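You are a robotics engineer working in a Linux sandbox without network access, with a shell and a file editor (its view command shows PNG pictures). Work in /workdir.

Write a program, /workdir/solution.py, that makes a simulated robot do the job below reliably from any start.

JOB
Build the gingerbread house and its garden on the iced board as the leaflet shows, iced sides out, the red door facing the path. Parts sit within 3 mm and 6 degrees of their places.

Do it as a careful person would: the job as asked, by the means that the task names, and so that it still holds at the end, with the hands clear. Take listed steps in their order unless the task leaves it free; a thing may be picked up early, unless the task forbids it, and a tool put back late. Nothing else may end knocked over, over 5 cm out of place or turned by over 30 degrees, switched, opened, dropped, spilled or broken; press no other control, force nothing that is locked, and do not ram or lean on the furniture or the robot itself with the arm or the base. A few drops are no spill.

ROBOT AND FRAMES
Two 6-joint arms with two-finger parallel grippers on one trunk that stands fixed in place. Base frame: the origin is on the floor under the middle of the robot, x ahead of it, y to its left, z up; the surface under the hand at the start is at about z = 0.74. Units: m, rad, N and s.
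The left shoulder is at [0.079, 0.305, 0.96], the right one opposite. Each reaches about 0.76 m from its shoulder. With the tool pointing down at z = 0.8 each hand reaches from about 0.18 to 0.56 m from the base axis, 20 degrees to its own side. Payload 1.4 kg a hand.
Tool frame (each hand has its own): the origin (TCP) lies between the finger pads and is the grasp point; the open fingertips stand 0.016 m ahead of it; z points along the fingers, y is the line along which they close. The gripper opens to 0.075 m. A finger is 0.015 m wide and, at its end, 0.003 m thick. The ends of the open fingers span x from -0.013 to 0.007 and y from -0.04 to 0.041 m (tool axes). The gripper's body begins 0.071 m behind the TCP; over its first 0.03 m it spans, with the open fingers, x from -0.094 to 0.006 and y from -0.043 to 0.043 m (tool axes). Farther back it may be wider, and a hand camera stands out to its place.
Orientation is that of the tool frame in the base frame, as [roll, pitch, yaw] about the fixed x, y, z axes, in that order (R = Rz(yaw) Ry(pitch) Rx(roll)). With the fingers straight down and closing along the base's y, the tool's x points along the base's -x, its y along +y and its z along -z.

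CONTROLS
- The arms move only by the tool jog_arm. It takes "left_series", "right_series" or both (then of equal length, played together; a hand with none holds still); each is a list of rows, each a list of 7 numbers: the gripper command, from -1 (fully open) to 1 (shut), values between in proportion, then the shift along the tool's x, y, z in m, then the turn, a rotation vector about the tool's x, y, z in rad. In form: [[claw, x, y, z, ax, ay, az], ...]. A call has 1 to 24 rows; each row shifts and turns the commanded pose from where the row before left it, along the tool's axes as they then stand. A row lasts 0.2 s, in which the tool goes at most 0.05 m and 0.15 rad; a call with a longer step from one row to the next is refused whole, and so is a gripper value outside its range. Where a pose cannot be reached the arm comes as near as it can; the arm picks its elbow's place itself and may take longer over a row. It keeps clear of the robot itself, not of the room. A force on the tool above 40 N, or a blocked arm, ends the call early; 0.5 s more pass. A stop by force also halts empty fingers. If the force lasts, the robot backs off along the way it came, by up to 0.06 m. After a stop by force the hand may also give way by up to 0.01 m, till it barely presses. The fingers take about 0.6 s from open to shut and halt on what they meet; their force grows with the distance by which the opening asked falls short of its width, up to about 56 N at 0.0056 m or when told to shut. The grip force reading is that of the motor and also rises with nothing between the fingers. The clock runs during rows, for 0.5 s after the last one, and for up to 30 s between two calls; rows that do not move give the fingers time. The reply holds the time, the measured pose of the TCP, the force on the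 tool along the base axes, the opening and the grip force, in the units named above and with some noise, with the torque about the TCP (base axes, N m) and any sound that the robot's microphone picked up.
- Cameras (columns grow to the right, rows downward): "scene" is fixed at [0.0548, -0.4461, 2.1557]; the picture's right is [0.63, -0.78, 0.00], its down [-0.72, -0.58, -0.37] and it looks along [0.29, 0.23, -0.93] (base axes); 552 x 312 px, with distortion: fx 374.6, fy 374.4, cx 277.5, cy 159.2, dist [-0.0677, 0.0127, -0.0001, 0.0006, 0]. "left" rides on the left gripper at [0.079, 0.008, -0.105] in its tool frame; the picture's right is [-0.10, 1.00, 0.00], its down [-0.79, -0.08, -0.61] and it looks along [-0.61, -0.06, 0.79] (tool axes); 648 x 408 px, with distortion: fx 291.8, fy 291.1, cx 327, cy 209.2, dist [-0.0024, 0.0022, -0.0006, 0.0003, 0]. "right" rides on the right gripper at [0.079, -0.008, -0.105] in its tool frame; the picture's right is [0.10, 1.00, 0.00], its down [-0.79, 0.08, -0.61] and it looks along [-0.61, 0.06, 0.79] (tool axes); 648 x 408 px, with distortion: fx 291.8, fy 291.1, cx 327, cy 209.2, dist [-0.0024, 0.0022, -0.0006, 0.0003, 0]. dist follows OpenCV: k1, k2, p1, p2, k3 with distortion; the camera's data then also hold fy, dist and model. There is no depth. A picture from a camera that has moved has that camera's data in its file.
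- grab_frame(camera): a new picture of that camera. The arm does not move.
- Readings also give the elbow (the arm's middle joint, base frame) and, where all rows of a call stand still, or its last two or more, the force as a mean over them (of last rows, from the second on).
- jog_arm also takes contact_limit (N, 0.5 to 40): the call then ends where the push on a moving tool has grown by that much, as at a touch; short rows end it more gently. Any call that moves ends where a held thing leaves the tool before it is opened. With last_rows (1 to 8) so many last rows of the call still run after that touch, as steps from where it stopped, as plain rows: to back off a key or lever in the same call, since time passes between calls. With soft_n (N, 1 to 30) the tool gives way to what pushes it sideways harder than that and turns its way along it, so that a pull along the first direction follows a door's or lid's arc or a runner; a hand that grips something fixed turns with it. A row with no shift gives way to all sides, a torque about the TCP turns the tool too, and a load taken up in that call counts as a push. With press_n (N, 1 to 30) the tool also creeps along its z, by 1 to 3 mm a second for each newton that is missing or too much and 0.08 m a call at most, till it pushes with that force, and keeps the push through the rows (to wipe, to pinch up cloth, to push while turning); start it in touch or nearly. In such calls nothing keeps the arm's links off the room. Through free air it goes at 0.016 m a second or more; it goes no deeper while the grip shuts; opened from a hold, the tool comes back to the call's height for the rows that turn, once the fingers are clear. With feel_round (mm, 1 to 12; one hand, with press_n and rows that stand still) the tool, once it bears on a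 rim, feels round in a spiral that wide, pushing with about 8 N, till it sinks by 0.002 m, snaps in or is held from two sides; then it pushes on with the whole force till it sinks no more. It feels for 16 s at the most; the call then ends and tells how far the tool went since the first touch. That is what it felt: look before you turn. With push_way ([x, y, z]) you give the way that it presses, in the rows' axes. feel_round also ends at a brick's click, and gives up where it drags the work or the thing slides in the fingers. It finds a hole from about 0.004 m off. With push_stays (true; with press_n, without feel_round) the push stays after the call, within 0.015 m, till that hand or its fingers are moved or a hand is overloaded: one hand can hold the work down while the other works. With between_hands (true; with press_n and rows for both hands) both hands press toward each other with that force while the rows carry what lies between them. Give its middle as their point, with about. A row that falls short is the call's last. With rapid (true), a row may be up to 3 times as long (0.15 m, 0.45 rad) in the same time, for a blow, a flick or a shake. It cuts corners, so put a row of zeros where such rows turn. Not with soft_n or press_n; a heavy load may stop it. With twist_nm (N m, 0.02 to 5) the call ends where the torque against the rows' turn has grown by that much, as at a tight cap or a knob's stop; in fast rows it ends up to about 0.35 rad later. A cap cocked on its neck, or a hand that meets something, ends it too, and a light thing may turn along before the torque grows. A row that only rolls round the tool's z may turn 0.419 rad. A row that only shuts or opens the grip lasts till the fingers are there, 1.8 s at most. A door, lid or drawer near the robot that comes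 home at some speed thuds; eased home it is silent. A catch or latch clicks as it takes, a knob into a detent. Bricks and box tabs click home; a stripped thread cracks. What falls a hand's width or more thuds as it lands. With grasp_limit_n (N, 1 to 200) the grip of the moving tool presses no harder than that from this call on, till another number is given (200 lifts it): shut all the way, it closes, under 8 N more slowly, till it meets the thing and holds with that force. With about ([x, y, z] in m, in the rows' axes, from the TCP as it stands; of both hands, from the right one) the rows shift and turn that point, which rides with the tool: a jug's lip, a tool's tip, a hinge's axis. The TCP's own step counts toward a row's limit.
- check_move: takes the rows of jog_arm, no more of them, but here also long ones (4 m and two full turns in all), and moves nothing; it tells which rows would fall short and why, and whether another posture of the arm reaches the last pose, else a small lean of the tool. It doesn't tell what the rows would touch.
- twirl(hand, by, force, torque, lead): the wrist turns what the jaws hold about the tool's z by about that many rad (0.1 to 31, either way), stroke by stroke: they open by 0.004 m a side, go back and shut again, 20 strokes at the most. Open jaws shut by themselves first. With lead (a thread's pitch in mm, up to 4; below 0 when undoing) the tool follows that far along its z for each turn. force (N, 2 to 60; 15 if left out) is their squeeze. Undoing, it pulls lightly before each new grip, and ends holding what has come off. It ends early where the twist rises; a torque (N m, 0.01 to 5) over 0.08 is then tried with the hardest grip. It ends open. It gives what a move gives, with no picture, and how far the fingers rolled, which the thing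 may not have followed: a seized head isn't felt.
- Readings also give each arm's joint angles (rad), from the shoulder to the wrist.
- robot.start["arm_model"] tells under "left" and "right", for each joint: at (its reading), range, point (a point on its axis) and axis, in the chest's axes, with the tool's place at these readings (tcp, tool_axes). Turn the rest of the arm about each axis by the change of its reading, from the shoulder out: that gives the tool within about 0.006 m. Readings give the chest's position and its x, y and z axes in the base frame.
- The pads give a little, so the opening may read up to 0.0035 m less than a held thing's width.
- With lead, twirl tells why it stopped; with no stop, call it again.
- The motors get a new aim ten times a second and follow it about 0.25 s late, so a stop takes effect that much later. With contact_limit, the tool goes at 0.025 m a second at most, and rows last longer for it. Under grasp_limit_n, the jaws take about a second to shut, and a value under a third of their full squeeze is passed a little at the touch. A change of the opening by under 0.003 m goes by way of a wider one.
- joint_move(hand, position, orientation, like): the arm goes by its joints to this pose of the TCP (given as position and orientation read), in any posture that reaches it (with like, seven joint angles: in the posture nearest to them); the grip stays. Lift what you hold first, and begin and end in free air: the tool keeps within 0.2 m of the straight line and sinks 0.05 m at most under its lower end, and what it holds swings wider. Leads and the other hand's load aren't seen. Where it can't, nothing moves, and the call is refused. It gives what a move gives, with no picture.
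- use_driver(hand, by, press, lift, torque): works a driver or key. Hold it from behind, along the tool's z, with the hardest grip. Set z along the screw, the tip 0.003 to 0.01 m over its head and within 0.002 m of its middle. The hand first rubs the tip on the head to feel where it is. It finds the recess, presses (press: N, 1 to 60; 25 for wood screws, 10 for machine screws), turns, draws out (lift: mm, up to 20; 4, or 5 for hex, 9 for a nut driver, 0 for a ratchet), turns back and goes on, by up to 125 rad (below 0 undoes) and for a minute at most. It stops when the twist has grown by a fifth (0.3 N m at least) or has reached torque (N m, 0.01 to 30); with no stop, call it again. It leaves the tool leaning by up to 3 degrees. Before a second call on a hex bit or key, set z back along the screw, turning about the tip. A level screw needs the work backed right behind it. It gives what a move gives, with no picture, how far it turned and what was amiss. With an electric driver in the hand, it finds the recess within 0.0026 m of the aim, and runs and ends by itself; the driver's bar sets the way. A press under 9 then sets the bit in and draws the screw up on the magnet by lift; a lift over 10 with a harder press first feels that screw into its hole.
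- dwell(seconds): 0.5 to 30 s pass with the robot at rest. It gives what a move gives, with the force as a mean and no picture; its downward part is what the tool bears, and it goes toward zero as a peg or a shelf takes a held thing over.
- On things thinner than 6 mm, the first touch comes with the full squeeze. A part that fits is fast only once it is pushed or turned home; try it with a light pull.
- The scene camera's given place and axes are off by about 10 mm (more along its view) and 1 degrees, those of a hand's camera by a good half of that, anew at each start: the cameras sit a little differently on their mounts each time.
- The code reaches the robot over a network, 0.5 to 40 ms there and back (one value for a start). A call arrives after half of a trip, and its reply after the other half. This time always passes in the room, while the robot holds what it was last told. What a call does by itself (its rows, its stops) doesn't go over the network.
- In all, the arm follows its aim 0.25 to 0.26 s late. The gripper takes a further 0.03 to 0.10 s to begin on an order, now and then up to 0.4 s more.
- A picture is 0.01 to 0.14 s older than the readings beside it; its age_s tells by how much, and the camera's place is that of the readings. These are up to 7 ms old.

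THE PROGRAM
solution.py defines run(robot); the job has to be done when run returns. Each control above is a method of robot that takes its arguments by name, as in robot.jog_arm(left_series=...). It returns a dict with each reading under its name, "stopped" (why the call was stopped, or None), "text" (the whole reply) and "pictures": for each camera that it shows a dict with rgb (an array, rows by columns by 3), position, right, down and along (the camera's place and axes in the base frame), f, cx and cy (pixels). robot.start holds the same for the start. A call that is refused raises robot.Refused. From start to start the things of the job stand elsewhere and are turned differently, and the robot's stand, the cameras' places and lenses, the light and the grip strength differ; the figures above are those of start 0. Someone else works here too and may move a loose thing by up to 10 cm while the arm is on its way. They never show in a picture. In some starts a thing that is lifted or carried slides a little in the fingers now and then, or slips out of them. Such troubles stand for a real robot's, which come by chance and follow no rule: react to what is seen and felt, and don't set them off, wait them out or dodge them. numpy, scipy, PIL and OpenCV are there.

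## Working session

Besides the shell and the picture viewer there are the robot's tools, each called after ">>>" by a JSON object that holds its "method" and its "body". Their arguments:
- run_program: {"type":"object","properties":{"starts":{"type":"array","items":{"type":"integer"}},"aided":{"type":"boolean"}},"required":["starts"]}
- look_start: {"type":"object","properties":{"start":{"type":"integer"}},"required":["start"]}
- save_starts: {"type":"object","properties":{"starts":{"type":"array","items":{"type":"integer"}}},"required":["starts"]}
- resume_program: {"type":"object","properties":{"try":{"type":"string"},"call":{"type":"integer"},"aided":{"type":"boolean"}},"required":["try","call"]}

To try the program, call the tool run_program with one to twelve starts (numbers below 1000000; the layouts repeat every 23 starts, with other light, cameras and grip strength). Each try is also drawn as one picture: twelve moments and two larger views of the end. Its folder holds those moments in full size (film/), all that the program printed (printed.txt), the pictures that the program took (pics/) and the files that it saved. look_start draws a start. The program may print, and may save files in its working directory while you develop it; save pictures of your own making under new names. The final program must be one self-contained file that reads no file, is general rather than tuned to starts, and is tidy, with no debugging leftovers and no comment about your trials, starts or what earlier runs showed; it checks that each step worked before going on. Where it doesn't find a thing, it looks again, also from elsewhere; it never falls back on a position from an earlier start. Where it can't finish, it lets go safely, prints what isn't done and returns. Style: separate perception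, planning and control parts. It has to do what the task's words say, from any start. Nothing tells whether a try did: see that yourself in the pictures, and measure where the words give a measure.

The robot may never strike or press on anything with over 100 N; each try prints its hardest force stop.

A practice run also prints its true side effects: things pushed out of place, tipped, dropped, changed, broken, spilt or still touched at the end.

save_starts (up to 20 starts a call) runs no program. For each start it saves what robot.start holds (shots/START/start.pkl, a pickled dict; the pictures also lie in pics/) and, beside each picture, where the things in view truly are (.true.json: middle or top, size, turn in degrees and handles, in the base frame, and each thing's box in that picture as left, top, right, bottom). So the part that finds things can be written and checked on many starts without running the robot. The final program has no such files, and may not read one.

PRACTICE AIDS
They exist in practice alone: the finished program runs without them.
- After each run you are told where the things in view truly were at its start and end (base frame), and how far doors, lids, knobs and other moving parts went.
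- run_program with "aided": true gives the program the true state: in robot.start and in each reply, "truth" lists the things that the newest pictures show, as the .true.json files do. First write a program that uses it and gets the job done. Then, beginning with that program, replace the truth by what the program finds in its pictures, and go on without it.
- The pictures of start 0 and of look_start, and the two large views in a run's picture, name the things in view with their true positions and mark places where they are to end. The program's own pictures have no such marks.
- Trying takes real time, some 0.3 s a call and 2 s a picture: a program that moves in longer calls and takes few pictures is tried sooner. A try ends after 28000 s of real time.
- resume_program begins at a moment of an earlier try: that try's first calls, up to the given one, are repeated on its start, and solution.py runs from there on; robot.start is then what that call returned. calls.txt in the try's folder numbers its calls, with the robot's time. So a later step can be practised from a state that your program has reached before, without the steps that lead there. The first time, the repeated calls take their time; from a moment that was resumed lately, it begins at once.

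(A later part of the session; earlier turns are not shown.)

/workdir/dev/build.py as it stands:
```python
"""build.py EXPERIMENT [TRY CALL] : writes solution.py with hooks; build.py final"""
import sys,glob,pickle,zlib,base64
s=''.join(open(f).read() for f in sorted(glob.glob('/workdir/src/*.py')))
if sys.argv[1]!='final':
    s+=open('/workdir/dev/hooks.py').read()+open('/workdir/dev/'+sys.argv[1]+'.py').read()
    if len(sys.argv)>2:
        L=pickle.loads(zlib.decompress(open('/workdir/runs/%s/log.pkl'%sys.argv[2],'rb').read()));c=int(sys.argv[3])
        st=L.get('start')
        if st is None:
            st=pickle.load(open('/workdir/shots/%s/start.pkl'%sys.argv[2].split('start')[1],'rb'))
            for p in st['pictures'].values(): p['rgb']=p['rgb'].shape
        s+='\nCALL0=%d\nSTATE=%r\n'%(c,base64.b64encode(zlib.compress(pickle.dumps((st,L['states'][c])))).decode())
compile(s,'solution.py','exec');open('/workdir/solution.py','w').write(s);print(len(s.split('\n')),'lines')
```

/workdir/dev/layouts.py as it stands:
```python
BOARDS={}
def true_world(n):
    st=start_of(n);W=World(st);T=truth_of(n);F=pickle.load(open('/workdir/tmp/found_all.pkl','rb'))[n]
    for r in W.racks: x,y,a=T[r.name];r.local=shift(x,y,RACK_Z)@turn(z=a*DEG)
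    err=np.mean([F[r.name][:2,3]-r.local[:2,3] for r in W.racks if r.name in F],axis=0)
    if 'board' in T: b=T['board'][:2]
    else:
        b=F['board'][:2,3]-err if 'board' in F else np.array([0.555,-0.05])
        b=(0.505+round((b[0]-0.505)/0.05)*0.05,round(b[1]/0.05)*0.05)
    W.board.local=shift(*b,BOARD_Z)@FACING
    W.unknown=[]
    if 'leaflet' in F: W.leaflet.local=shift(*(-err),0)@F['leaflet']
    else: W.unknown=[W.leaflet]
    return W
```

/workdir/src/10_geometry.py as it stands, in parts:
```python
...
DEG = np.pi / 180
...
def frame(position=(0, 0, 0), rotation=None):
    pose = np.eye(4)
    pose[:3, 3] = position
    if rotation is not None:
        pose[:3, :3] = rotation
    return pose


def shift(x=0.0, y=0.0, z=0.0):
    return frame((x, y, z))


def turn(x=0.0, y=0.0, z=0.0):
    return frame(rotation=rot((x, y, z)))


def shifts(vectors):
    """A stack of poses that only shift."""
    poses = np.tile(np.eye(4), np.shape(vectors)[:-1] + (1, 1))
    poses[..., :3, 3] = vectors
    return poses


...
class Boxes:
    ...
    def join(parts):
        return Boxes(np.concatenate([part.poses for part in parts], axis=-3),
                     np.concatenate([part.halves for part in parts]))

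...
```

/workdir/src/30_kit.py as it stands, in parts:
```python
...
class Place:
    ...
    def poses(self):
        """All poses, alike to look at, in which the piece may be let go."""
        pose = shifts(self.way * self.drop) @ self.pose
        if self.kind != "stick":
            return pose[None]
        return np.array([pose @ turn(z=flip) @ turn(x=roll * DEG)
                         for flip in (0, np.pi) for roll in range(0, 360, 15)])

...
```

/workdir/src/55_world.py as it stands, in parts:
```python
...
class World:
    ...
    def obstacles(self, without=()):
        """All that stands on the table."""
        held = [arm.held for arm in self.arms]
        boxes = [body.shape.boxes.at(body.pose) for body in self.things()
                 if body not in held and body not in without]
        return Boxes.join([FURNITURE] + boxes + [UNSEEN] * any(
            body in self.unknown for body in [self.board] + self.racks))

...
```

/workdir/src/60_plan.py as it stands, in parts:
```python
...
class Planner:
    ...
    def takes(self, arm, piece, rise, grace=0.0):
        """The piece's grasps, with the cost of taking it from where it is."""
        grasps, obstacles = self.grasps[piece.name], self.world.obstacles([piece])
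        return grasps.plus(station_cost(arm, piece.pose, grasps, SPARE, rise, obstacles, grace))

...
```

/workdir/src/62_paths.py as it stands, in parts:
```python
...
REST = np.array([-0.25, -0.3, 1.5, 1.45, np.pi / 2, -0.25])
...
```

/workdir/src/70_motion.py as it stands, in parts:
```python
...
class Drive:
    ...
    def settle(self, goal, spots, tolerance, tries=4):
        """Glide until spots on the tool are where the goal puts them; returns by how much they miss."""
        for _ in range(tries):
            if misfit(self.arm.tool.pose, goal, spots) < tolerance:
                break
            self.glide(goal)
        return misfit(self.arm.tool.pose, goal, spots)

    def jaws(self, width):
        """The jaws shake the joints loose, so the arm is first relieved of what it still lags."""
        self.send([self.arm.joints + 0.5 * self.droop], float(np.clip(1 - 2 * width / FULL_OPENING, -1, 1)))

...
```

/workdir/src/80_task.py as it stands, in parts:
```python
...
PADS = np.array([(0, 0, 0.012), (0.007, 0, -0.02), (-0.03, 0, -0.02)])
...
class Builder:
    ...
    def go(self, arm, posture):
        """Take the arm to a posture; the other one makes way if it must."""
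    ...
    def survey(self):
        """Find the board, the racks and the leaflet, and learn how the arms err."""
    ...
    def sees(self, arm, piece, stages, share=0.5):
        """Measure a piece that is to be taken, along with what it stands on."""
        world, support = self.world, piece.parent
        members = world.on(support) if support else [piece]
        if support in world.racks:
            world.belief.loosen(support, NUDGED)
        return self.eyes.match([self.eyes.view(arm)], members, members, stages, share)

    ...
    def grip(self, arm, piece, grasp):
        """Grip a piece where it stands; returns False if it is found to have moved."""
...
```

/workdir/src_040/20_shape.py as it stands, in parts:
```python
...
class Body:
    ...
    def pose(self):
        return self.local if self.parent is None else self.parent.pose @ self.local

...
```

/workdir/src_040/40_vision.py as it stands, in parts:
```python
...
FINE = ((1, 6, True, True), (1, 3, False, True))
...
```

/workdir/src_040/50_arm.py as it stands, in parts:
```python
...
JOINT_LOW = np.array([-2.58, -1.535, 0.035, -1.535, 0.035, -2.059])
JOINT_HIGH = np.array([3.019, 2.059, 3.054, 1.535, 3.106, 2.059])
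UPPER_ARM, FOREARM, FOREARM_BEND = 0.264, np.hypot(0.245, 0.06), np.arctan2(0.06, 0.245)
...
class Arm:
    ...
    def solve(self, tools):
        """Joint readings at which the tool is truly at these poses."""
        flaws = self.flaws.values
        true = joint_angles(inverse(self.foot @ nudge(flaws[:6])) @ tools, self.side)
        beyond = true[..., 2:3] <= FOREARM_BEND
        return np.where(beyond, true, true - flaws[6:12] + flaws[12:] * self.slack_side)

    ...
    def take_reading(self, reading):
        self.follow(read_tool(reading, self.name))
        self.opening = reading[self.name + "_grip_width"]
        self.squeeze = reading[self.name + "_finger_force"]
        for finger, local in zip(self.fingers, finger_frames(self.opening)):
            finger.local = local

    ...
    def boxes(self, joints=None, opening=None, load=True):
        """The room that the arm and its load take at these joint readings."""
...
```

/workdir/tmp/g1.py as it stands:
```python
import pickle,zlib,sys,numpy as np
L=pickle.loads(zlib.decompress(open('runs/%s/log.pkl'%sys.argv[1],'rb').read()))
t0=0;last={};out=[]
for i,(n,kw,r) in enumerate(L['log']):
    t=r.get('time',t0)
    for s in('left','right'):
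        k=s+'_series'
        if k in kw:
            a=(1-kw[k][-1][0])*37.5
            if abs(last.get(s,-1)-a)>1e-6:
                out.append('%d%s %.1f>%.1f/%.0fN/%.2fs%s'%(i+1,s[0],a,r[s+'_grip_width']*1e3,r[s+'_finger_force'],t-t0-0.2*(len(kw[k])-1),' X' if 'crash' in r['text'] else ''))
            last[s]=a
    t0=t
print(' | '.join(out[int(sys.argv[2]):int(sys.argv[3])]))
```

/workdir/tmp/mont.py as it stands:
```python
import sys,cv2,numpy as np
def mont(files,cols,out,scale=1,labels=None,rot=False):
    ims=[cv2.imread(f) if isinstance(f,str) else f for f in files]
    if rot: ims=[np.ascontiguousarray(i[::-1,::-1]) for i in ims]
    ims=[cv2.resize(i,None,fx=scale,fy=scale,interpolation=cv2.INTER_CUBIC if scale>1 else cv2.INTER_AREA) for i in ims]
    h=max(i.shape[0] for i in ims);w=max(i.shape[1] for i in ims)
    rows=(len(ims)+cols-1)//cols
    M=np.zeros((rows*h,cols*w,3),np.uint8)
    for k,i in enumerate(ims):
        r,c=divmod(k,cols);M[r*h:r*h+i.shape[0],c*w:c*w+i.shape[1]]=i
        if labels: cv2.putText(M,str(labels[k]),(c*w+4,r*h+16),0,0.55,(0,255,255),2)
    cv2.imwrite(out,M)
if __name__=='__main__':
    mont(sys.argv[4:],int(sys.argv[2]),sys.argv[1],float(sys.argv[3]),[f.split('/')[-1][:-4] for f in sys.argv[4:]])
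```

```bash
cd /workdir; cat > dev/x6.py <<'E'
def main(B):
    W=B.world;B.survey();arm=W.arms[0];D=B.drives[arm];rng=np.random.default_rng(1)
    def cmd(ask):
        t=SPY.t;r=SPY.jog_arm(left_series=[[1-ask/37.5,0,0,0,0,0,0]])
        for a in W.arms: a.take_reading(r)
        D.grip=1-ask/37.5
        return r['left_grip_width']*1e3,r['left_finger_force'],'crash' in r['text'],SPY.t-t
    for p in W.pieces[:2]:
        G=B.planner.takes(arm,p,np.array([0,0,0.025]));G=G[G.widths>0.06]
        if not np.isfinite(G.costs.min()): print('Trying none');continue
        g=G[G.costs.argmin()]
        def pinch(w):
            D.jaws(0.075)
            for ask in (67.3,67.0,66.7):
                out=[]
                for k in range(9):
                    x=cmd(ask);y=cmd(75);X=x[2] or y[2]
                    out.append('%.1f'%x[1]+("'" if x[3]>1.25 else '')+('X' if x[2] else 'Y' if y[2] else ''))
                    if X: break
                    if k%5==4: B.sees(arm,p,FINE)
                    D.settle(p.pose@g.poses@shifts(rng.uniform(-1,1,3)*(0.001,0.001,0.0015)),PADS,0.0005,1);D.jaws(0.075)
                print('Trying',ask,' '.join(out))
                if X: break
            return False
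        D.pinch=pinch
        with contextlib.suppress(Stuck): B.grip(arm,p,g)
VERBOSE=0
E
python3 dev/build.py x6
```

```text
2832 lines
```

>>> {"method": "run_program", "body": {"starts": [23,34,39,50,26,47]}}

```text
start 23: the program ran to its end; ended at 334 s after 264 calls; force stops 0; side effects: none; picture: runs/045_start23/film.png
truly, at the start (base frame, m): gingerbread door gable middle [0.61, 0.251, 0.806], turned -103.0 degrees; gingerbread window gable middle [0.579, 0.113, 0.806], turned -103.0 degrees; gingerbread side wall middle [0.504, 0.275, 0.775], turned -103.0 degrees; gingerbread side wall middle [0.473, 0.136, 0.775], turned -103.0 degrees; gingerbread roof panel middle [0.557, 0.263, 0.79], turned -103.0 degrees; gingerbread roof panel middle [0.526, 0.124, 0.79], turned -103.0 degrees; peppermint stick middle [0.432, -0.462, 0.771], turned -14.0 degrees; tall gingerbread tree middle [0.403, -0.374, 0.791], turned -104.0 degrees; small gingerbread tree middle [0.385, -0.446, 0.781], turned -104.0 degrees; gingerbread fence middle [0.351, -0.359, 0.769], turned -104.0 degrees; gingerbread fence middle [0.332, -0.434, 0.769], turned -104.0 degrees; candy cane middle [0.316, -0.497, 0.784], turned -104.0 degrees; candy cane middle [0.366, -0.52, 0.784], turned -104.0 degrees; garden piece rack middle [0.382, -0.449, 0.755], turned -104.0 degrees; iced house board middle [0.505, -0.15, 0.753], turned -90.0 degrees; wall panel rack middle [0.541, 0.194, 0.749], turned -103.0 degrees
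truly, at the end (base frame, m): gingerbread door gable middle [0.61, 0.243, 0.806], turned -103.0 degrees; gingerbread window gable middle [0.576, 0.105, 0.806], turned -103.0 degrees; gingerbread side wall middle [0.504, 0.27, 0.775], turned -103.0 degrees; gingerbread side wall middle [0.471, 0.132, 0.775], turned -103.0 degrees; gingerbread roof panel middle [0.557, 0.257, 0.79], turned -103.0 degrees; gingerbread roof panel middle [0.524, 0.119, 0.79], turned -103.0 degrees; peppermint stick middle [0.432, -0.462, 0.771], turned -14.0 degrees; tall gingerbread tree middle [0.403, -0.374, 0.791], turned -104.0 degrees; small gingerbread tree middle [0.385, -0.446, 0.781], turned -104.0 degrees; gingerbread fence middle [0.351, -0.359, 0.769], turned -104.0 degrees; gingerbread fence middle [0.332, -0.434, 0.769], turned -104.0 degrees; candy cane middle [0.316, -0.497, 0.784], turned -104.0 degrees; candy cane middle [0.366, -0.52, 0.784], turned -104.0 degrees; wall panel rack middle [0.54, 0.188, 0.749], turned -104.0 degrees; iced house board middle [0.505, -0.15, 0.753], turned -90.0 degrees; garden piece rack middle [0.382, -0.449, 0.755], turned -104.0 degrees
Trying 67.3 1.1 0.0 0.5 0.4 1.1 0.2 1.0 0.5 0.3
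Trying 67.0 0.8 0.6 0.8 1.5 0.1 0.5 1.1 0.1 0.4
Trying 66.7 0.5' 0.9' 1.0' 0.3' 1.4 0.4 0.0' 0.5' 0.3
Trying 67.3 0.9 0.1 0.2 0.9 0.6 0.4 0.5 0.5 0.8
Trying 67.0 0.6 0.4 0.5 1.1 0.7 0.8 0.5 0.7 0.6
Trying 66.7 0.5' 0.6' 2.4' 0.9' 0.7' 2.4' 2.1' 1.0' 0.7'
== call 264 t=334 real=388 end; pictures 16
MISSING ['back gable', 'front gable', 'left wall', 'right wall', 'left roof', 'right roof', 'ridge', 'left cane', 'right cane', 'left tree', 'right tr

start 34: the program ran to its end; ended at 346 s after 256 calls; force stops 0; side effects: none; picture: runs/045_start34/film.png
truly, at the start (base frame, m): gingerbread door gable middle [0.551, 0.471, 0.806], turned -89.0 degrees; gingerbread window gable middle [0.553, 0.329, 0.806], turned -89.0 degrees; gingerbread side wall middle [0.443, 0.47, 0.775], turned -89.0 degrees; gingerbread side wall middle [0.445, 0.328, 0.775], turned -89.0 degrees; gingerbread roof panel middle [0.497, 0.47, 0.79], turned -89.0 degrees; gingerbread roof panel middle [0.499, 0.328, 0.79], turned -89.0 degrees; peppermint stick middle [0.545, -0.267, 0.771], turned 9.0 degrees; tall gingerbread tree middle [0.483, -0.198, 0.791], turned -81.0 degrees; small gingerbread tree middle [0.495, -0.271, 0.781], turned -81.0 degrees; gingerbread fence middle [0.429, -0.205, 0.769], turned -81.0 degrees; candy cane middle [0.453, -0.346, 0.784], turned -81.0 degrees; candy cane middle [0.508, -0.347, 0.784], turned -81.0 degrees; garden piece rack middle [0.494, -0.275, 0.755], turned -81.0 degrees; wall panel rack middle [0.498, 0.399, 0.749], turned -89.0 degrees
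truly, at the end (base frame, m): gingerbread door gable middle [0.551, 0.472, 0.806], turned -89.0 degrees; gingerbread window gable middle [0.553, 0.328, 0.806], turned -89.0 degrees; gingerbread side wall middle [0.443, 0.47, 0.775], turned -89.0 degrees; gingerbread side wall middle [0.445, 0.328, 0.775], turned -89.0 degrees; gingerbread roof panel middle [0.497, 0.47, 0.79], turned -89.0 degrees; gingerbread roof panel middle [0.499, 0.328, 0.79], turned -89.0 degrees; peppermint stick middle [0.545, -0.267, 0.771], turned 9.0 degrees; tall gingerbread tree middle [0.483, -0.198, 0.791], turned -81.0 degrees; small gingerbread tree middle [0.495, -0.271, 0.781], turned -81.0 degrees; gingerbread fence middle [0.429, -0.205, 0.769], turned -81.0 degrees; gingerbread fence middle [0.442, -0.282, 0.769], turned -81.0 degrees; candy cane middle [0.453, -0.346, 0.784], turned -81.0 degrees; candy cane middle [0.508, -0.347, 0.784], turned -81.0 degrees; wall panel rack middle [0.498, 0.399, 0.749], turned -89.0 degrees; iced house board middle [0.505, 0.05, 0.753], turned -90.0 degrees; garden piece rack middle [0.494, -0.275, 0.755], turned -81.0 degrees
Trying 67.3 1.1 0.8 0.4 1.0 0.2 1.3 1.3 0.9 0.4
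Trying 67.0 1.1' 0.1 0.9' 0.7 1.0 0.4 0.6 0.6 0.7
Trying 66.7 1.1' 0.6 1.0' 0.9' 0.7 0.4' 1.1' 0.1' 0.5'
Trying 67.3 0.9 1.1 0.7 0.0 0.7 0.5 0.4 1.0 0.7
Trying 67.0 0.8 1.0 0.4 0.7 0.9 0.9 1.1 0.7 0.8
Trying 66.7 0.9' 1.3 1.2' 0.7' 0.2' 1.4' 0.7' 0.5' 1.0'
== call 256 t=346 real=399 end; pictures 17
MISSING ['back gable', 'front gable', 'left wall', 'right wall', 'left roof', 'right roof', 'ridge', 'left cane', 'right cane', 'left tree', 'right tr

start 39: the program ran to its end; ended at 329 s after 238 calls; force stops 0; side effects: gb front broken; picture: runs/045_start39/film.png
truly, at the start (base frame, m): gingerbread door gable middle [0.564, 0.227, 0.806], turned -113.0 degrees; gingerbread window gable middle [0.509, 0.096, 0.806], turned -113.0 degrees; gingerbread side wall middle [0.465, 0.269, 0.775], turned -113.0 degrees; gingerbread side wall middle [0.41, 0.138, 0.775], turned -113.0 degrees; gingerbread roof panel middle [0.515, 0.248, 0.79], turned -113.0 degrees; gingerbread roof panel middle [0.46, 0.117, 0.79], turned -113.0 degrees; peppermint stick middle [0.553, -0.478, 0.771], turned 3.0 degrees; tall gingerbread tree middle [0.499, -0.403, 0.791], turned -87.0 degrees; small gingerbread tree middle [0.502, -0.477, 0.781], turned -87.0 degrees; gingerbread fence middle [0.445, -0.403, 0.769], turned -87.0 degrees; gingerbread fence middle [0.449, -0.481, 0.769], turned -87.0 degrees; candy cane middle [0.452, -0.546, 0.784], turned -87.0 degrees; candy cane middle [0.506, -0.553, 0.784], turned -87.0 degrees; wall panel rack middle [0.487, 0.182, 0.749], turned -113.0 degrees; garden piece rack middle [0.501, -0.481, 0.755], turned -87.0 degrees
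truly, at the end (base frame, m): gingerbread door gable middle [-7.7, -0.3, -59.952], turned -113.0 degrees; gingerbread window gable middle [0.509, 0.095, 0.806], turned -113.0 degrees; gingerbread side wall middle [0.464, 0.269, 0.775], turned -113.0 degrees; gingerbread side wall middle [0.41, 0.138, 0.775], turned -113.0 degrees; gingerbread roof panel middle [0.514, 0.248, 0.79], turned -113.0 degrees; gingerbread roof panel middle [0.459, 0.117, 0.79], turned -113.0 degrees; peppermint stick middle [0.553, -0.478, 0.771], turned 3.0 degrees; tall gingerbread tree middle [0.499, -0.403, 0.791], turned -87.0 degrees; small gingerbread tree middle [0.502, -0.477, 0.781], turned -87.0 degrees; gingerbread fence middle [0.445, -0.403, 0.769], turned -87.0 degrees; gingerbread fence middle [0.449, -0.481, 0.769], turned -87.0 degrees; candy cane middle [0.452, -0.546, 0.784], turned -87.0 degrees; candy cane middle [0.506, -0.553, 0.784], turned -87.0 degrees; wall panel rack middle [0.487, 0.182, 0.749], turned -113.0 degrees; iced house board middle [0.555, -0.15, 0.753], turned -90.0 degrees
Trying 67.3 1.2 0.4 0.7 0.4 0.2 0.4 1.2 0.5 0.4
Trying 67.0 0.7 0.2 1.0' 0.2' 1.0 1.0 0.5 0.4 0.6
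  !! call 112 heard: crash
Trying 66.7 0.7' 0.8' 1.1' 0.9' 0.0'X
Trying 67.3 0.7 0.6 1.0 0.5 0.9 0.6 0.8 0.8 0.4
Trying 67.0 0.5 0.6 0.2 0.4 0.3 0.5' 1.0' 0.5 0.4
Trying 66.7 0.7' 0.4' 0.4' 0.7' 0.1' 0.6' 0.4' 0.5' 0.5'
== call 238 t=329 real=378 end; pictures 15
MISSING ['back gable', 'front gable', 'left wall', 'right wall', 'left roof', 'right roof', 'ridge', 'left cane', 'right cane', 'left tree', 'right tr

start 50: the program ran to its end; ended at 321 s after 265 calls; force stops 0; side effects: none; picture: runs/045_start50/film.png
truly, at the start (base frame, m): gingerbread door gable middle [0.609, 0.23, 0.806], turned -96.0 degrees; gingerbread window gable middle [0.594, 0.089, 0.806], turned -96.0 degrees; gingerbread side wall middle [0.502, 0.242, 0.775], turned -96.0 degrees; gingerbread side wall middle [0.486, 0.1, 0.775], turned -96.0 degrees; gingerbread roof panel middle [0.556, 0.236, 0.79], turned -96.0 degrees; gingerbread roof panel middle [0.54, 0.094, 0.79], turned -96.0 degrees; peppermint stick middle [0.418, -0.443, 0.771], turned 21.0 degrees; tall gingerbread tree middle [0.343, -0.388, 0.791], turned -69.0 degrees; small gingerbread tree middle [0.37, -0.457, 0.781], turned -69.0 degrees; gingerbread fence middle [0.292, -0.406, 0.769], turned -69.0 degrees; gingerbread fence middle [0.321, -0.479, 0.769], turned -69.0 degrees; candy cane middle [0.344, -0.539, 0.784], turned -69.0 degrees; candy cane middle [0.398, -0.529, 0.784], turned -69.0 degrees; garden piece rack middle [0.37, -0.462, 0.755], turned -69.0 degrees; iced house board middle [0.505, -0.15, 0.753], turned -90.0 degrees; wall panel rack middle [0.548, 0.165, 0.749], turned -96.0 degrees
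truly, at the end (base frame, m): gingerbread door gable middle [0.609, 0.229, 0.806], turned -96.0 degrees; gingerbread window gable middle [0.594, 0.088, 0.806], turned -97.0 degrees; gingerbread side wall middle [0.486, 0.1, 0.775], turned -96.0 degrees; gingerbread roof panel middle [0.556, 0.236, 0.79], turned -96.0 degrees; gingerbread roof panel middle [0.54, 0.094, 0.79], turned -96.0 degrees; peppermint stick middle [0.418, -0.443, 0.771], turned 21.0 degrees; small gingerbread tree middle [0.37, -0.457, 0.781], turned -69.0 degrees; gingerbread fence middle [0.321, -0.479, 0.769], turned -69.0 degrees; candy cane middle [0.398, -0.529, 0.784], turned -69.0 degrees; wall panel rack middle [0.548, 0.165, 0.749], turned -96.0 degrees; iced house board middle [0.505, -0.15, 0.753], turned -90.0 degrees; garden piece rack middle [0.37, -0.462, 0.755], turned -69.0 degrees; gingerbread leaflet middle [0.793, -0.264, 0.873], turned -91.0 degrees
Trying 67.3 0.8 0.9 0.5 0.9 0.5 1.0 1.1 1.0 0.6
Trying 67.0 0.4 0.6 0.6 0.1 0.5 0.6 1.3 0.7 0.7
Trying 66.7 0.7 0.3 0.0 0.4' 0.7 0.5' 0.4 1.0' 0.3'
Trying 67.3 0.1 0.5 0.8 0.3 0.9 0.5 0.7 0.7 0.4
Trying 67.0 0.7 0.1 0.7 0.8 0.3 1.4 0.9 1.5 0.7
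Trying 66.7 0.7' 0.4' 1.0 0.0' 0.6' 0.3 1.0 0.7' 1.0'
== call 265 t=321 real=360 end; pictures 17
MISSING ['back gable', 'front gable', 'left wall', 'right wall', 'left roof', 'right roof', 'ridge', 'left cane', 'right cane', 'left tree', 'right tr

start 26: the program ran to its end; ended at 344 s after 261 calls; force stops 0; side effects: none; picture: runs/045_start26/film.png
truly, at the start (base frame, m): gingerbread door gable middle [0.532, 0.385, 0.806], turned -108.0 degrees; gingerbread window gable middle [0.487, 0.25, 0.806], turned -108.0 degrees; gingerbread side wall middle [0.43, 0.419, 0.775], turned -108.0 degrees; gingerbread side wall middle [0.385, 0.284, 0.775], turned -108.0 degrees; gingerbread roof panel middle [0.481, 0.402, 0.79], turned -108.0 degrees; gingerbread roof panel middle [0.436, 0.267, 0.79], turned -108.0 degrees; peppermint stick middle [0.619, -0.291, 0.771], turned 17.0 degrees; tall gingerbread tree middle [0.548, -0.232, 0.791], turned -73.0 degrees; small gingerbread tree middle [0.57, -0.302, 0.781], turned -73.0 degrees; gingerbread fence middle [0.496, -0.246, 0.769], turned -73.0 degrees; gingerbread fence middle [0.519, -0.32, 0.769], turned -73.0 degrees; candy cane middle [0.538, -0.382, 0.784], turned -73.0 degrees; candy cane middle [0.593, -0.376, 0.784], turned -73.0 degrees; wall panel rack middle [0.459, 0.334, 0.749], turned -108.0 degrees; garden piece rack middle [0.569, -0.307, 0.755], turned -73.0 degrees
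truly, at the end (base frame, m): gingerbread door gable middle [0.533, 0.386, 0.806], turned -108.0 degrees; gingerbread window gable middle [0.488, 0.25, 0.806], turned -108.0 degrees; gingerbread side wall middle [0.43, 0.419, 0.775], turned -108.0 degrees; gingerbread side wall middle [0.385, 0.284, 0.775], turned -108.0 degrees; gingerbread roof panel middle [0.481, 0.402, 0.79], turned -108.0 degrees; gingerbread roof panel middle [0.436, 0.267, 0.79], turned -108.0 degrees; peppermint stick middle [0.619, -0.291, 0.771], turned 17.0 degrees; tall gingerbread tree middle [0.548, -0.232, 0.791], turned -73.0 degrees; small gingerbread tree middle [0.57, -0.302, 0.781], turned -73.0 degrees; gingerbread fence middle [0.496, -0.246, 0.769], turned -73.0 degrees; gingerbread fence middle [0.519, -0.32, 0.769], turned -73.0 degrees; candy cane middle [0.538, -0.382, 0.784], turned -73.0 degrees; candy cane middle [0.593, -0.376, 0.784], turned -73.0 degrees; wall panel rack middle [0.459, 0.334, 0.749], turned -108.0 degrees; iced house board middle [0.555, 0.0, 0.753], turned -90.0 degrees
Trying 67.3 0.3 1.1 0.9 0.7 0.0 0.2 0.6 0.9 0.7
Trying 67.0 0.4 0.9 1.1 0.4 1.0 0.7 0.3 0.4 0.4
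Trying 66.7 0.5' 0.9 0.5' 0.3' 1.0' 0.7' 0.3 0.8' 0.0'
Trying 67.3 0.9 0.7 0.6 0.1 0.0 0.6 0.7 0.8 1.1
Trying 67.0 0.3 0.8 0.5 0.4 0.7 0.8 1.2 0.9 0.3
Trying 66.7 0.8' 0.6' 0.9' 1.1' 0.3' 0.9' 0.7' 1.0' 0.9'
== call 261 t=344 real=392 end; pictures 16
MISSING ['back gable', 'front gable', 'left wall', 'right wall', 'left roof', 'right roof', 'ridge', 'left cane', 'right cane', 'left tree', 'right tr

start 47: the program ran to its end; ended at 337 s after 256 calls; force stops 0; side effects: none; picture: runs/045_start47/film.png
truly, at the start (base frame, m): gingerbread door gable middle [0.607, 0.392, 0.806], turned -76.0 degrees; gingerbread window gable middle [0.642, 0.254, 0.806], turned -76.0 degrees; gingerbread side wall middle [0.502, 0.365, 0.775], turned -76.0 degrees; gingerbread side wall middle [0.537, 0.228, 0.775], turned -76.0 degrees; gingerbread roof panel middle [0.554, 0.379, 0.79], turned -76.0 degrees; gingerbread roof panel middle [0.59, 0.241, 0.79], turned -76.0 degrees; peppermint stick middle [0.582, -0.381, 0.771], turned 4.0 degrees; tall gingerbread tree middle [0.527, -0.306, 0.791], turned -86.0 degrees; small gingerbread tree middle [0.532, -0.38, 0.781], turned -86.0 degrees; gingerbread fence middle [0.473, -0.308, 0.769], turned -86.0 degrees; gingerbread fence middle [0.478, -0.385, 0.769], turned -86.0 degrees; candy cane middle [0.482, -0.45, 0.784], turned -86.0 degrees; candy cane middle [0.537, -0.457, 0.784], turned -86.0 degrees; wall panel rack middle [0.572, 0.31, 0.749], turned -76.0 degrees; garden piece rack middle [0.53, -0.384, 0.755], turned -86.0 degrees
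truly, at the end (base frame, m): gingerbread door gable middle [0.607, 0.392, 0.806], turned -75.0 degrees; gingerbread window gable middle [0.643, 0.254, 0.806], turned -75.0 degrees; gingerbread side wall middle [0.537, 0.228, 0.775], turned -76.0 degrees; gingerbread roof panel middle [0.554, 0.379, 0.79], turned -76.0 degrees; gingerbread roof panel middle [0.59, 0.241, 0.79], turned -76.0 degrees; peppermint stick middle [0.582, -0.381, 0.771], turned 4.0 degrees; tall gingerbread tree middle [0.527, -0.306, 0.791], turned -86.0 degrees; small gingerbread tree middle [0.532, -0.38, 0.781], turned -86.0 degrees; gingerbread fence middle [0.473, -0.308, 0.769], turned -86.0 degrees; gingerbread fence middle [0.478, -0.385, 0.769], turned -86.0 degrees; candy cane middle [0.482, -0.45, 0.784], turned -86.0 degrees; candy cane middle [0.537, -0.457, 0.784], turned -86.0 degrees; wall panel rack middle [0.572, 0.31, 0.749], turned -76.0 degrees; iced house board middle [0.505, -0.05, 0.753], turned -90.0 degrees
Trying 67.3 1.0 1.8 0.7 1.3 1.0 0.9 1.0 0.8 0.1
Trying 67.0 0.4' 0.4 1.0 0.5 0.7 0.8 0.9 0.9 0.1
Trying 66.7 0.7 0.6' 0.9' 0.7 0.6' 1.0 0.5' 0.4' 0.6'
Trying 67.3 0.9 0.8 0.8 1.0 1.0 0.6 0.1 0.3' 0.9
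Trying 67.0 0.5 0.5 0.5 0.6 1.0 0.5 0.8 0.4 0.9
Trying 66.7 0.3' 0.7' 0.8' 0.6' 0.9' 1.2' 1.2 1.4' 0.2
== call 256 t=337 real=382 end; pictures 16
MISSING ['back gable', 'front gable', 'left wall', 'right wall', 'left roof', 'right roof', 'ridge', 'left cane', 'right cane', 'left tree', 'right tr
```

```bash
cd /workdir; cat > tmp/k10.py <<'E'
exec(open('/workdir/dev/lib.py').read());exec(open('/workdir/dev/layouts.py').read())
PL=None
for n in (1,3,7,16,17,19,0,4):
    W=true_world(n)
    if PL is None:
        PL=Planner(W);G=PL.grasps['window gable'];G=G[G.widths<0.012]
    ob=W.obstacles();pl=W.places[0];print(n,W.board.pose[:2,3])
    for lean in (0,3.5,7,10,14):
        line=[]
        for a in W.arms:
            P=W.board.pose@shift(*pl.pose[:3,3])@turn(x=lean*DEG)@frame(rotation=pl.pose[:3,:3])
            T=P@G.poses;stops=np.stack([T,shift(z=0.0173)@T,T@shift(z=-0.02)]);q=a.solve(stops)
            lim=np.minimum(q-JOINT_LOW,JOINT_HIGH-q).min(-1).min(0);bend=(q[...,2]-FOREARM_BEND).min(0);yaw=np.abs(q[...,4]-np.pi/2).max(0)
            ok=np.flatnonzero((lim>0.03)&(bend>0.05))
            if len(ok):
                gap=a.boxes(q[:,ok],0.014,load=False).gap(ob,0.015).min(0);ok=ok[gap>0.003]
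            for ylim in (1.3,1.45):
                k=ok[yaw[ok]<ylim]
                if len(k): i=k[bend[k].argmax()];line.append('%s<%.2f: bend %.2f yaw %.2f lim %.2f tilt %3.0f c%.1f'%(a.name[0],ylim,bend[i],yaw[i],lim[i],np.degrees(np.arccos(-G.poses[i,2,2])),G.costs[i]))
        print('   lean',lean,' | '.join(line))
E
python3 tmp/k10.py
```

```text
1 [ 0.555 -0.05 ]
   lean 0 
   lean 3.5 l<1.30: bend 0.33 yaw 1.21 lim 0.32 tilt  75 c5.0 | l<1.45: bend 0.33 yaw 1.21 lim 0.32 tilt  75 c5.0 | r<1.30: bend 0.33 yaw 1.26 lim 0.28 tilt  75 c4.9 | r<1.45: bend 0.33 yaw 1.26 lim 0.28 tilt  75 c4.9
   lean 7 l<1.30: bend 0.53 yaw 1.18 lim 0.35 tilt  75 c6.8 | l<1.45: bend 0.53 yaw 1.18 lim 0.35 tilt  75 c6.8 | r<1.30: bend 0.58 yaw 1.25 lim 0.29 tilt  75 c4.9 | r<1.45: bend 0.58 yaw 1.25 lim 0.29 tilt  75 c4.9
   lean 10 l<1.30: bend 0.67 yaw 1.17 lim 0.36 tilt  75 c6.8 | l<1.45: bend 0.67 yaw 1.17 lim 0.36 tilt  75 c6.8 | r<1.30: bend 0.72 yaw 1.24 lim 0.30 tilt  75 c4.9 | r<1.45: bend 0.72 yaw 1.24 lim 0.30 tilt  75 c4.9
   lean 14 l<1.30: bend 0.81 yaw 1.16 lim 0.38 tilt  75 c6.8 | l<1.45: bend 0.81 yaw 1.16 lim 0.38 tilt  75 c6.8 | r<1.30: bend 0.88 yaw 1.25 lim 0.29 tilt  75 c7.2 | r<1.45: bend 0.88 yaw 1.25 lim 0.29 tilt  75 c7.2
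3 [0.555 0.   ]
   lean 0 
   lean 3.5 l<1.30: bend 0.37 yaw 1.25 lim 0.29 tilt  75 c0.4 | l<1.45: bend 0.37 yaw 1.25 lim 0.29 tilt  75 c0.4 | r<1.30: bend 0.37 yaw 1.25 lim 0.29 tilt  75 c0.4 | r<1.45: bend 0.37 yaw 1.25 lim 0.29 tilt  75 c0.4
   lean 7 l<1.30: bend 0.58 yaw 1.24 lim 0.30 tilt  75 c5.4 | l<1.45: bend 0.58 yaw 1.24 lim 0.30 tilt  75 c5.4 | r<1.30: bend 0.58 yaw 1.24 lim 0.30 tilt  75 c5.5 | r<1.45: bend 0.58 yaw 1.24 lim 0.30 tilt  75 c5.5
   lean 10 l<1.30: bend 0.72 yaw 1.23 lim 0.30 tilt  75 c6.8 | l<1.45: bend 0.72 yaw 1.23 lim 0.30 tilt  75 c6.8 | r<1.30: bend 0.72 yaw 1.23 lim 0.30 tilt  75 c6.8 | r<1.45: bend 0.72 yaw 1.23 lim 0.30 tilt  75 c6.8
   lean 14 l<1.30: bend 0.87 yaw 1.22 lim 0.31 tilt  75 c6.8 | l<1.45: bend 0.87 yaw 1.22 lim 0.31 tilt  75 c6.8 | r<1.30: bend 0.87 yaw 1.22 lim 0.31 tilt  75 c6.8 | r<1.45: bend 0.87 yaw 1.22 lim 0.31 tilt  75 c6.8
7 [0.555 0.05 ]
   lean 0 
   lean 3.5 l<1.30: bend 0.33 yaw 1.26 lim 0.28 tilt  75 c4.9 | l<1.45: bend 0.33 yaw 1.26 lim 0.28 tilt  75 c4.9 | r<1.30: bend 0.35 yaw 1.22 lim 0.31 tilt  75 c6.5 | r<1.45: bend 0.35 yaw 1.22 lim 0.31 tilt  75 c6.5
   lean 7 l<1.30: bend 0.58 yaw 1.25 lim 0.29 tilt  75 c4.9 | l<1.45: bend 0.58 yaw 1.25 lim 0.29 tilt  75 c4.9 | r<1.30: bend 0.53 yaw 1.21 lim 0.32 tilt  75 c6.5 | r<1.45: bend 0.53 yaw 1.21 lim 0.32 tilt  75 c6.5
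   lean 10 l<1.30: bend 0.72 yaw 1.24 lim 0.30 tilt  75 c4.9 | l<1.45: bend 0.72 yaw 1.24 lim 0.30 tilt  75 c4.9 | r<1.30: bend 0.67 yaw 1.17 lim 0.36 tilt  75 c6.8 | r<1.45: bend 0.67 yaw 1.17 lim 0.36 tilt  75 c6.8
   lean 14 l<1.30: bend 0.88 yaw 1.25 lim 0.29 tilt  75 c7.2 | l<1.45: bend 0.88 yaw 1.25 lim 0.29 tilt  75 c7.2 | r<1.30: bend 0.81 yaw 1.16 lim 0.38 tilt  75 c6.8 | r<1.45: bend 0.81 yaw 1.16 lim 0.38 tilt  75 c6.8
16 [ 0.555 -0.15 ]
   lean 0 
   lean 3.5 
   lean 7 
   lean 10 l<1.30: bend 0.18 yaw 1.07 lim 0.39 tilt  75 c6.5 | l<1.45: bend 0.18 yaw 1.07 lim 0.39 tilt  75 c6.5 | r<1.30: bend 0.43 yaw 1.04 lim 0.46 tilt  60 c5.8 | r<1.45: bend 0.43 yaw 1.04 lim 0.46 tilt  60 c5.8
   lean 14 l<1.30: bend 0.43 yaw 1.05 lim 0.48 tilt  75 c6.5 | l<1.45: bend 0.43 yaw 1.05 lim 0.48 tilt  75 c6.5 | r<1.30: bend 0.71 yaw 1.04 lim 0.50 tilt  60 c5.8 | r<1.45: bend 0.71 yaw 1.04 lim 0.50 tilt  60 c5.8
17 [ 0.555 -0.1  ]
   lean 0 
   lean 3.5 
   lean 7 l<1.30: bend 0.33 yaw 1.12 lim 0.42 tilt  75 c6.8 | l<1.45: bend 0.33 yaw 1.12 lim 0.42 tilt  75 c6.8 | r<1.30: bend 0.40 yaw 1.29 lim 0.24 tilt  75 c4.9 | r<1.45: bend 0.40 yaw 1.29 lim 0.24 tilt  75 c4.9
   lean 10 l<1.30: bend 0.51 yaw 1.11 lim 0.43 tilt  75 c6.8 | l<1.45: bend 0.51 yaw 1.11 lim 0.43 tilt  75 c6.8 | r<1.30: bend 0.61 yaw 1.29 lim 0.25 tilt  75 c4.9 | r<1.45: bend 0.61 yaw 1.29 lim 0.25 tilt  75 c4.9
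   lean 14 l<1.30: bend 0.68 yaw 1.09 lim 0.45 tilt  75 c6.8 | l<1.45: bend 0.68 yaw 1.09 lim 0.45 tilt  75 c6.8 | r<1.30: bend 0.80 yaw 1.28 lim 0.25 tilt  75 c4.9 | r<1.45: bend 0.80 yaw 1.28 lim 0.25 tilt  75 c4.9
19 [ 0.555 -0.05 ]
   lean 0 
   lean 3.5 l<1.30: bend 0.35 yaw 1.22 lim 0.31 tilt  75 c6.5 | l<1.45: bend 0.35 yaw 1.22 lim 0.31 tilt  75 c6.5 | r<1.30: bend 0.33 yaw 1.26 lim 0.28 tilt  75 c4.9 | r<1.45: bend 0.33 yaw 1.26 lim 0.28 tilt  75 c4.9
   lean 7 l<1.30: bend 0.53 yaw 1.21 lim 0.32 tilt  75 c6.5 | l<1.45: bend 0.53 yaw 1.21 lim 0.32 tilt  75 c6.5 | r<1.30: bend 0.58 yaw 1.25 lim 0.29 tilt  75 c4.9 | r<1.45: bend 0.58 yaw 1.25 lim 0.29 tilt  75 c4.9
   lean 10 l<1.30: bend 0.67 yaw 1.17 lim 0.36 tilt  75 c6.8 | l<1.45: bend 0.67 yaw 1.17 lim 0.36 tilt  75 c6.8 | r<1.30: bend 0.72 yaw 1.24 lim 0.30 tilt  75 c4.9 | r<1.45: bend 0.72 yaw 1.24 lim 0.30 tilt  75 c4.9
   lean 14 l<1.30: bend 0.81 yaw 1.16 lim 0.38 tilt  75 c6.8 | l<1.45: bend 0.81 yaw 1.16 lim 0.38 tilt  75 c6.8 | r<1.30: bend 0.88 yaw 1.25 lim 0.29 tilt  75 c7.2 | r<1.45: bend 0.88 yaw 1.25 lim 0.29 tilt  75 c7.2
0 [ 0.505 -0.15 ]
   lean 0 l<1.30: bend 0.43 yaw 1.05 lim 0.48 tilt  75 c1.6 | l<1.45: bend 0.43 yaw 1.05 lim 0.48 tilt  75 c1.6 | r<1.30: bend 0.42 yaw 0.52 lim 0.30 tilt  30 c0.2 | r<1.45: bend 0.42 yaw 0.52 lim 0.30 tilt  30 c0.2
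   lean 3.5 l<1.30: bend 0.58 yaw 1.03 lim 0.50 tilt  75 c1.6 | l<1.45: bend 0.58 yaw 1.03 lim 0.50 tilt  75 c1.6 | r<1.30: bend 0.66 yaw 0.78 lim 0.42 tilt  45 c5.9 | r<1.45: bend 0.66 yaw 0.78 lim 0.42 tilt  45 c5.9
   lean 7 l<1.30: bend 0.70 yaw 1.01 lim 0.53 tilt  75 c1.6 | l<1.45: bend 0.70 yaw 1.01 lim 0.53 tilt  75 c1.6 | r<1.30: bend 0.85 yaw 1.04 lim 0.50 tilt  60 c5.8 | r<1.45: bend 0.85 yaw 1.04 lim 0.50 tilt  60 c5.8
   lean 10 l<1.30: bend 0.79 yaw 0.99 lim 0.55 tilt  75 c6.3 | l<1.45: bend 0.79 yaw 0.99 lim 0.55 tilt  75 c6.3 | r<1.30: bend 0.98 yaw 1.04 lim 0.50 tilt  60 c5.8 | r<1.45: bend 0.98 yaw 1.04 lim 0.50 tilt  60 c5.8
   lean 14 l<1.30: bend 0.90 yaw 0.96 lim 0.57 tilt  75 c6.3 | l<1.45: bend 0.90 yaw 0.96 lim 0.57 tilt  75 c6.3 | r<1.30: bend 1.14 yaw 1.03 lim 0.50 tilt  60 c5.8 | r<1.45: bend 1.14 yaw 1.03 lim 0.50 tilt  60 c5.8
4 [ 0.505 -0.15 ]
   lean 0 r<1.30: bend 0.42 yaw 0.52 lim 0.30 tilt  30 c0.2 | r<1.45: bend 0.42 yaw 0.52 lim 0.30 tilt  30 c0.2
   lean 3.5 l<1.30: bend 0.38 yaw 0.99 lim 0.54 tilt  75 c4.1 | l<1.45: bend 0.38 yaw 0.99 lim 0.54 tilt  75 c4.1 | r<1.30: bend 0.66 yaw 0.78 lim 0.42 tilt  45 c5.9 | r<1.45: bend 0.66 yaw 0.78 lim 0.42 tilt  45 c5.9
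   lean 7 l<1.30: bend 0.55 yaw 0.97 lim 0.56 tilt  75 c4.1 | l<1.45: bend 0.55 yaw 0.97 lim 0.56 tilt  75 c4.1 | r<1.30: bend 0.85 yaw 1.04 lim 0.50 tilt  60 c5.8 | r<1.45: bend 0.85 yaw 1.04 lim 0.50 tilt  60 c5.8
   lean 10 l<1.30: bend 0.66 yaw 0.95 lim 0.58 tilt  75 c4.1 | l<1.45: bend 0.66 yaw 0.95 lim 0.58 tilt  75 c4.1 | r<1.30: bend 0.98 yaw 1.04 lim 0.50 tilt  60 c5.8 | r<1.45: bend 0.98 yaw 1.04 lim 0.50 tilt  60 c5.8
   lean 14 l<1.30: bend 0.79 yaw 0.93 lim 0.61 tilt  75 c4.1 | l<1.45: bend 0.79 yaw 0.93 lim 0.61 tilt  75 c4.1 | r<1.30: bend 1.14 yaw 1.03 lim 0.50 tilt  60 c5.8 | r<1.45: bend 1.14 yaw 1.03 lim 0.50 tilt  60 c5.8
```

```bash
cd /workdir; for r in 041_start42 041_start44 041_start45; do python3 tmp/g1.py $r 0 4000 | tr '|' '\n' | grep -v '/0N/[0-9.]*s *$' | grep -v ' 0.0>' | sed 's/^ *[0-9]*[lr]//' | tr -d '\n' | cut -c1-900; echo; done
cat > dev/x6.py <<'E'
def main(B):
    W=B.world;B.survey();rng=np.random.default_rng(1)
    for arm,p,asks in [(W.arms[0],p,[66.45]*12+[66.1]*12) for p in W.pieces[:2]]+[(W.arms[1],p,[59.7,59.4,58.4]*8) for p in W.pieces[8:10]]:
        D=B.drives[arm];s=arm.name
        def cmd(ask):
            t=SPY.t;r=SPY.jog_arm(**{s+'_series':[[1-ask/37.5,0,0,0,0,0,0]]})
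            for a in W.arms: a.take_reading(r)
            D.grip=1-ask/37.5
            return r[s+'_grip_width']*1e3,r[s+'_finger_force'],'crash' in r['text'],SPY.t-t
        G=B.planner.takes(arm,p,np.array([0,0,0.025]));G=G[G.widths>0.055]
        if not np.isfinite(G.costs.min()): print('Trying none');continue
        g=G[G.costs.argmin()];g.openings=np.array(0.073)
        def pinch(w):
            out=[]
            for k,ask in enumerate(asks):
                x=cmd(ask);y=cmd(73);X=x[2] or y[2]
                out.append('%.0f'%x[1]+("'" if x[3]>1.25 else '')+('X' if x[2] else 'Y' if y[2] else ''))
                if X: break
                if k%6==5: B.sees(arm,p,FINE)
                if k%2: D.settle(p.pose@g.poses@shifts(rng.uniform(-1,1,3)*(0.001,0.001,0.0015)),PADS,0.0005,1);D.jaws(0.073)
            print('Trying',p.name[:4],' '.join(out))
            return False
        D.pinch=pinch
        with contextlib.suppress(Stuck): B.grip(arm,p,g)
        B.go(arm,REST)
VERBOSE=0
E
python3 dev/build.py x6
```

```text
 6.4>7.0/5N/1.00s  6.4>6.8/6N/0.90s  66.4>66.9/4N/1.40s  65.4>66.3/7N/1.50s  66.4>66.4/4N/0.90s  65.4>66.5/6N/1.40s  6.4>7.0/5N/0.90s  6.4>6.9/5N/0.90s  6.4>7.0/5N/0.90s  6.4>6.6/4N/0.90s  6.4>6.8/5N/0.90s  6.4>6.8/5N/0.70s  6.4>6.9/5N/0.90s  10.4>10.8/3N/0.90s  9.4>10.7/11N/0.90s  10.4>11.1/5N/0.90s  6.4>7.8/11N/1.00s  6.4>7.4/8N/0.90s  6.4>7.6/43N/1.40s  6.4>7.8/11N/0.70s  6.4>7.4/9N/1.00s  6.4>7.8/10N/1.00s  6.4>6.7/5N/0.90s  6.4>6.8/5N/1.10s  6.4>6.9/5N/1.00s  6.4>6.9/5N/0.90s  6.4>6.8/5N/0.90s 

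 6.4>7.1/5N/1.00s  6.4>7.1/5N/1.00s  6.4>6.8/5N/0.70s  6.4>6.8/5N/1.00s  6.4>6.7/5N/0.90s  6.4>6.8/5N/1.10s  6.4>6.8/5N/0.90s  6.4>6.8/5N/0.90s  10.4>10.5/3N/0.90s  9.4>10.3/8N/0.90s  6.4>6.9/5N/1.00s  6.4>7.1/5N/0.90s  6.4>8.0/10N/1.00s  6.4>7.6/9N/0.90s  6.4>6.8/5N/0.90s 

 6.4>6.5/5N/1.00s  6.4>7.1/5N/0.90s  6.4>6.9/5N/1.00s  6.4>7.1/4N/1.00s  6.4>6.7/5N/0.90s  6.4>7.0/5N/0.90s  6.4>6.8/5N/0.90s  6.4>6.7/4N/0.90s  6.4>6.8/5N/0.90s  10.4>10.8/3N/1.00s  9.4>9.7/55N/0.80s  10.4>11.0/3N/1.40s  9.4>10.0/9N/0.90s  6.4>7.4/9N/0.90s  6.4>7.1/7N/0.90s  6.4>7.9/11N/0.90s  6.4>7.5/9N/0.90s  6.4>6.7/5N/1.00s 

2831 lines
```

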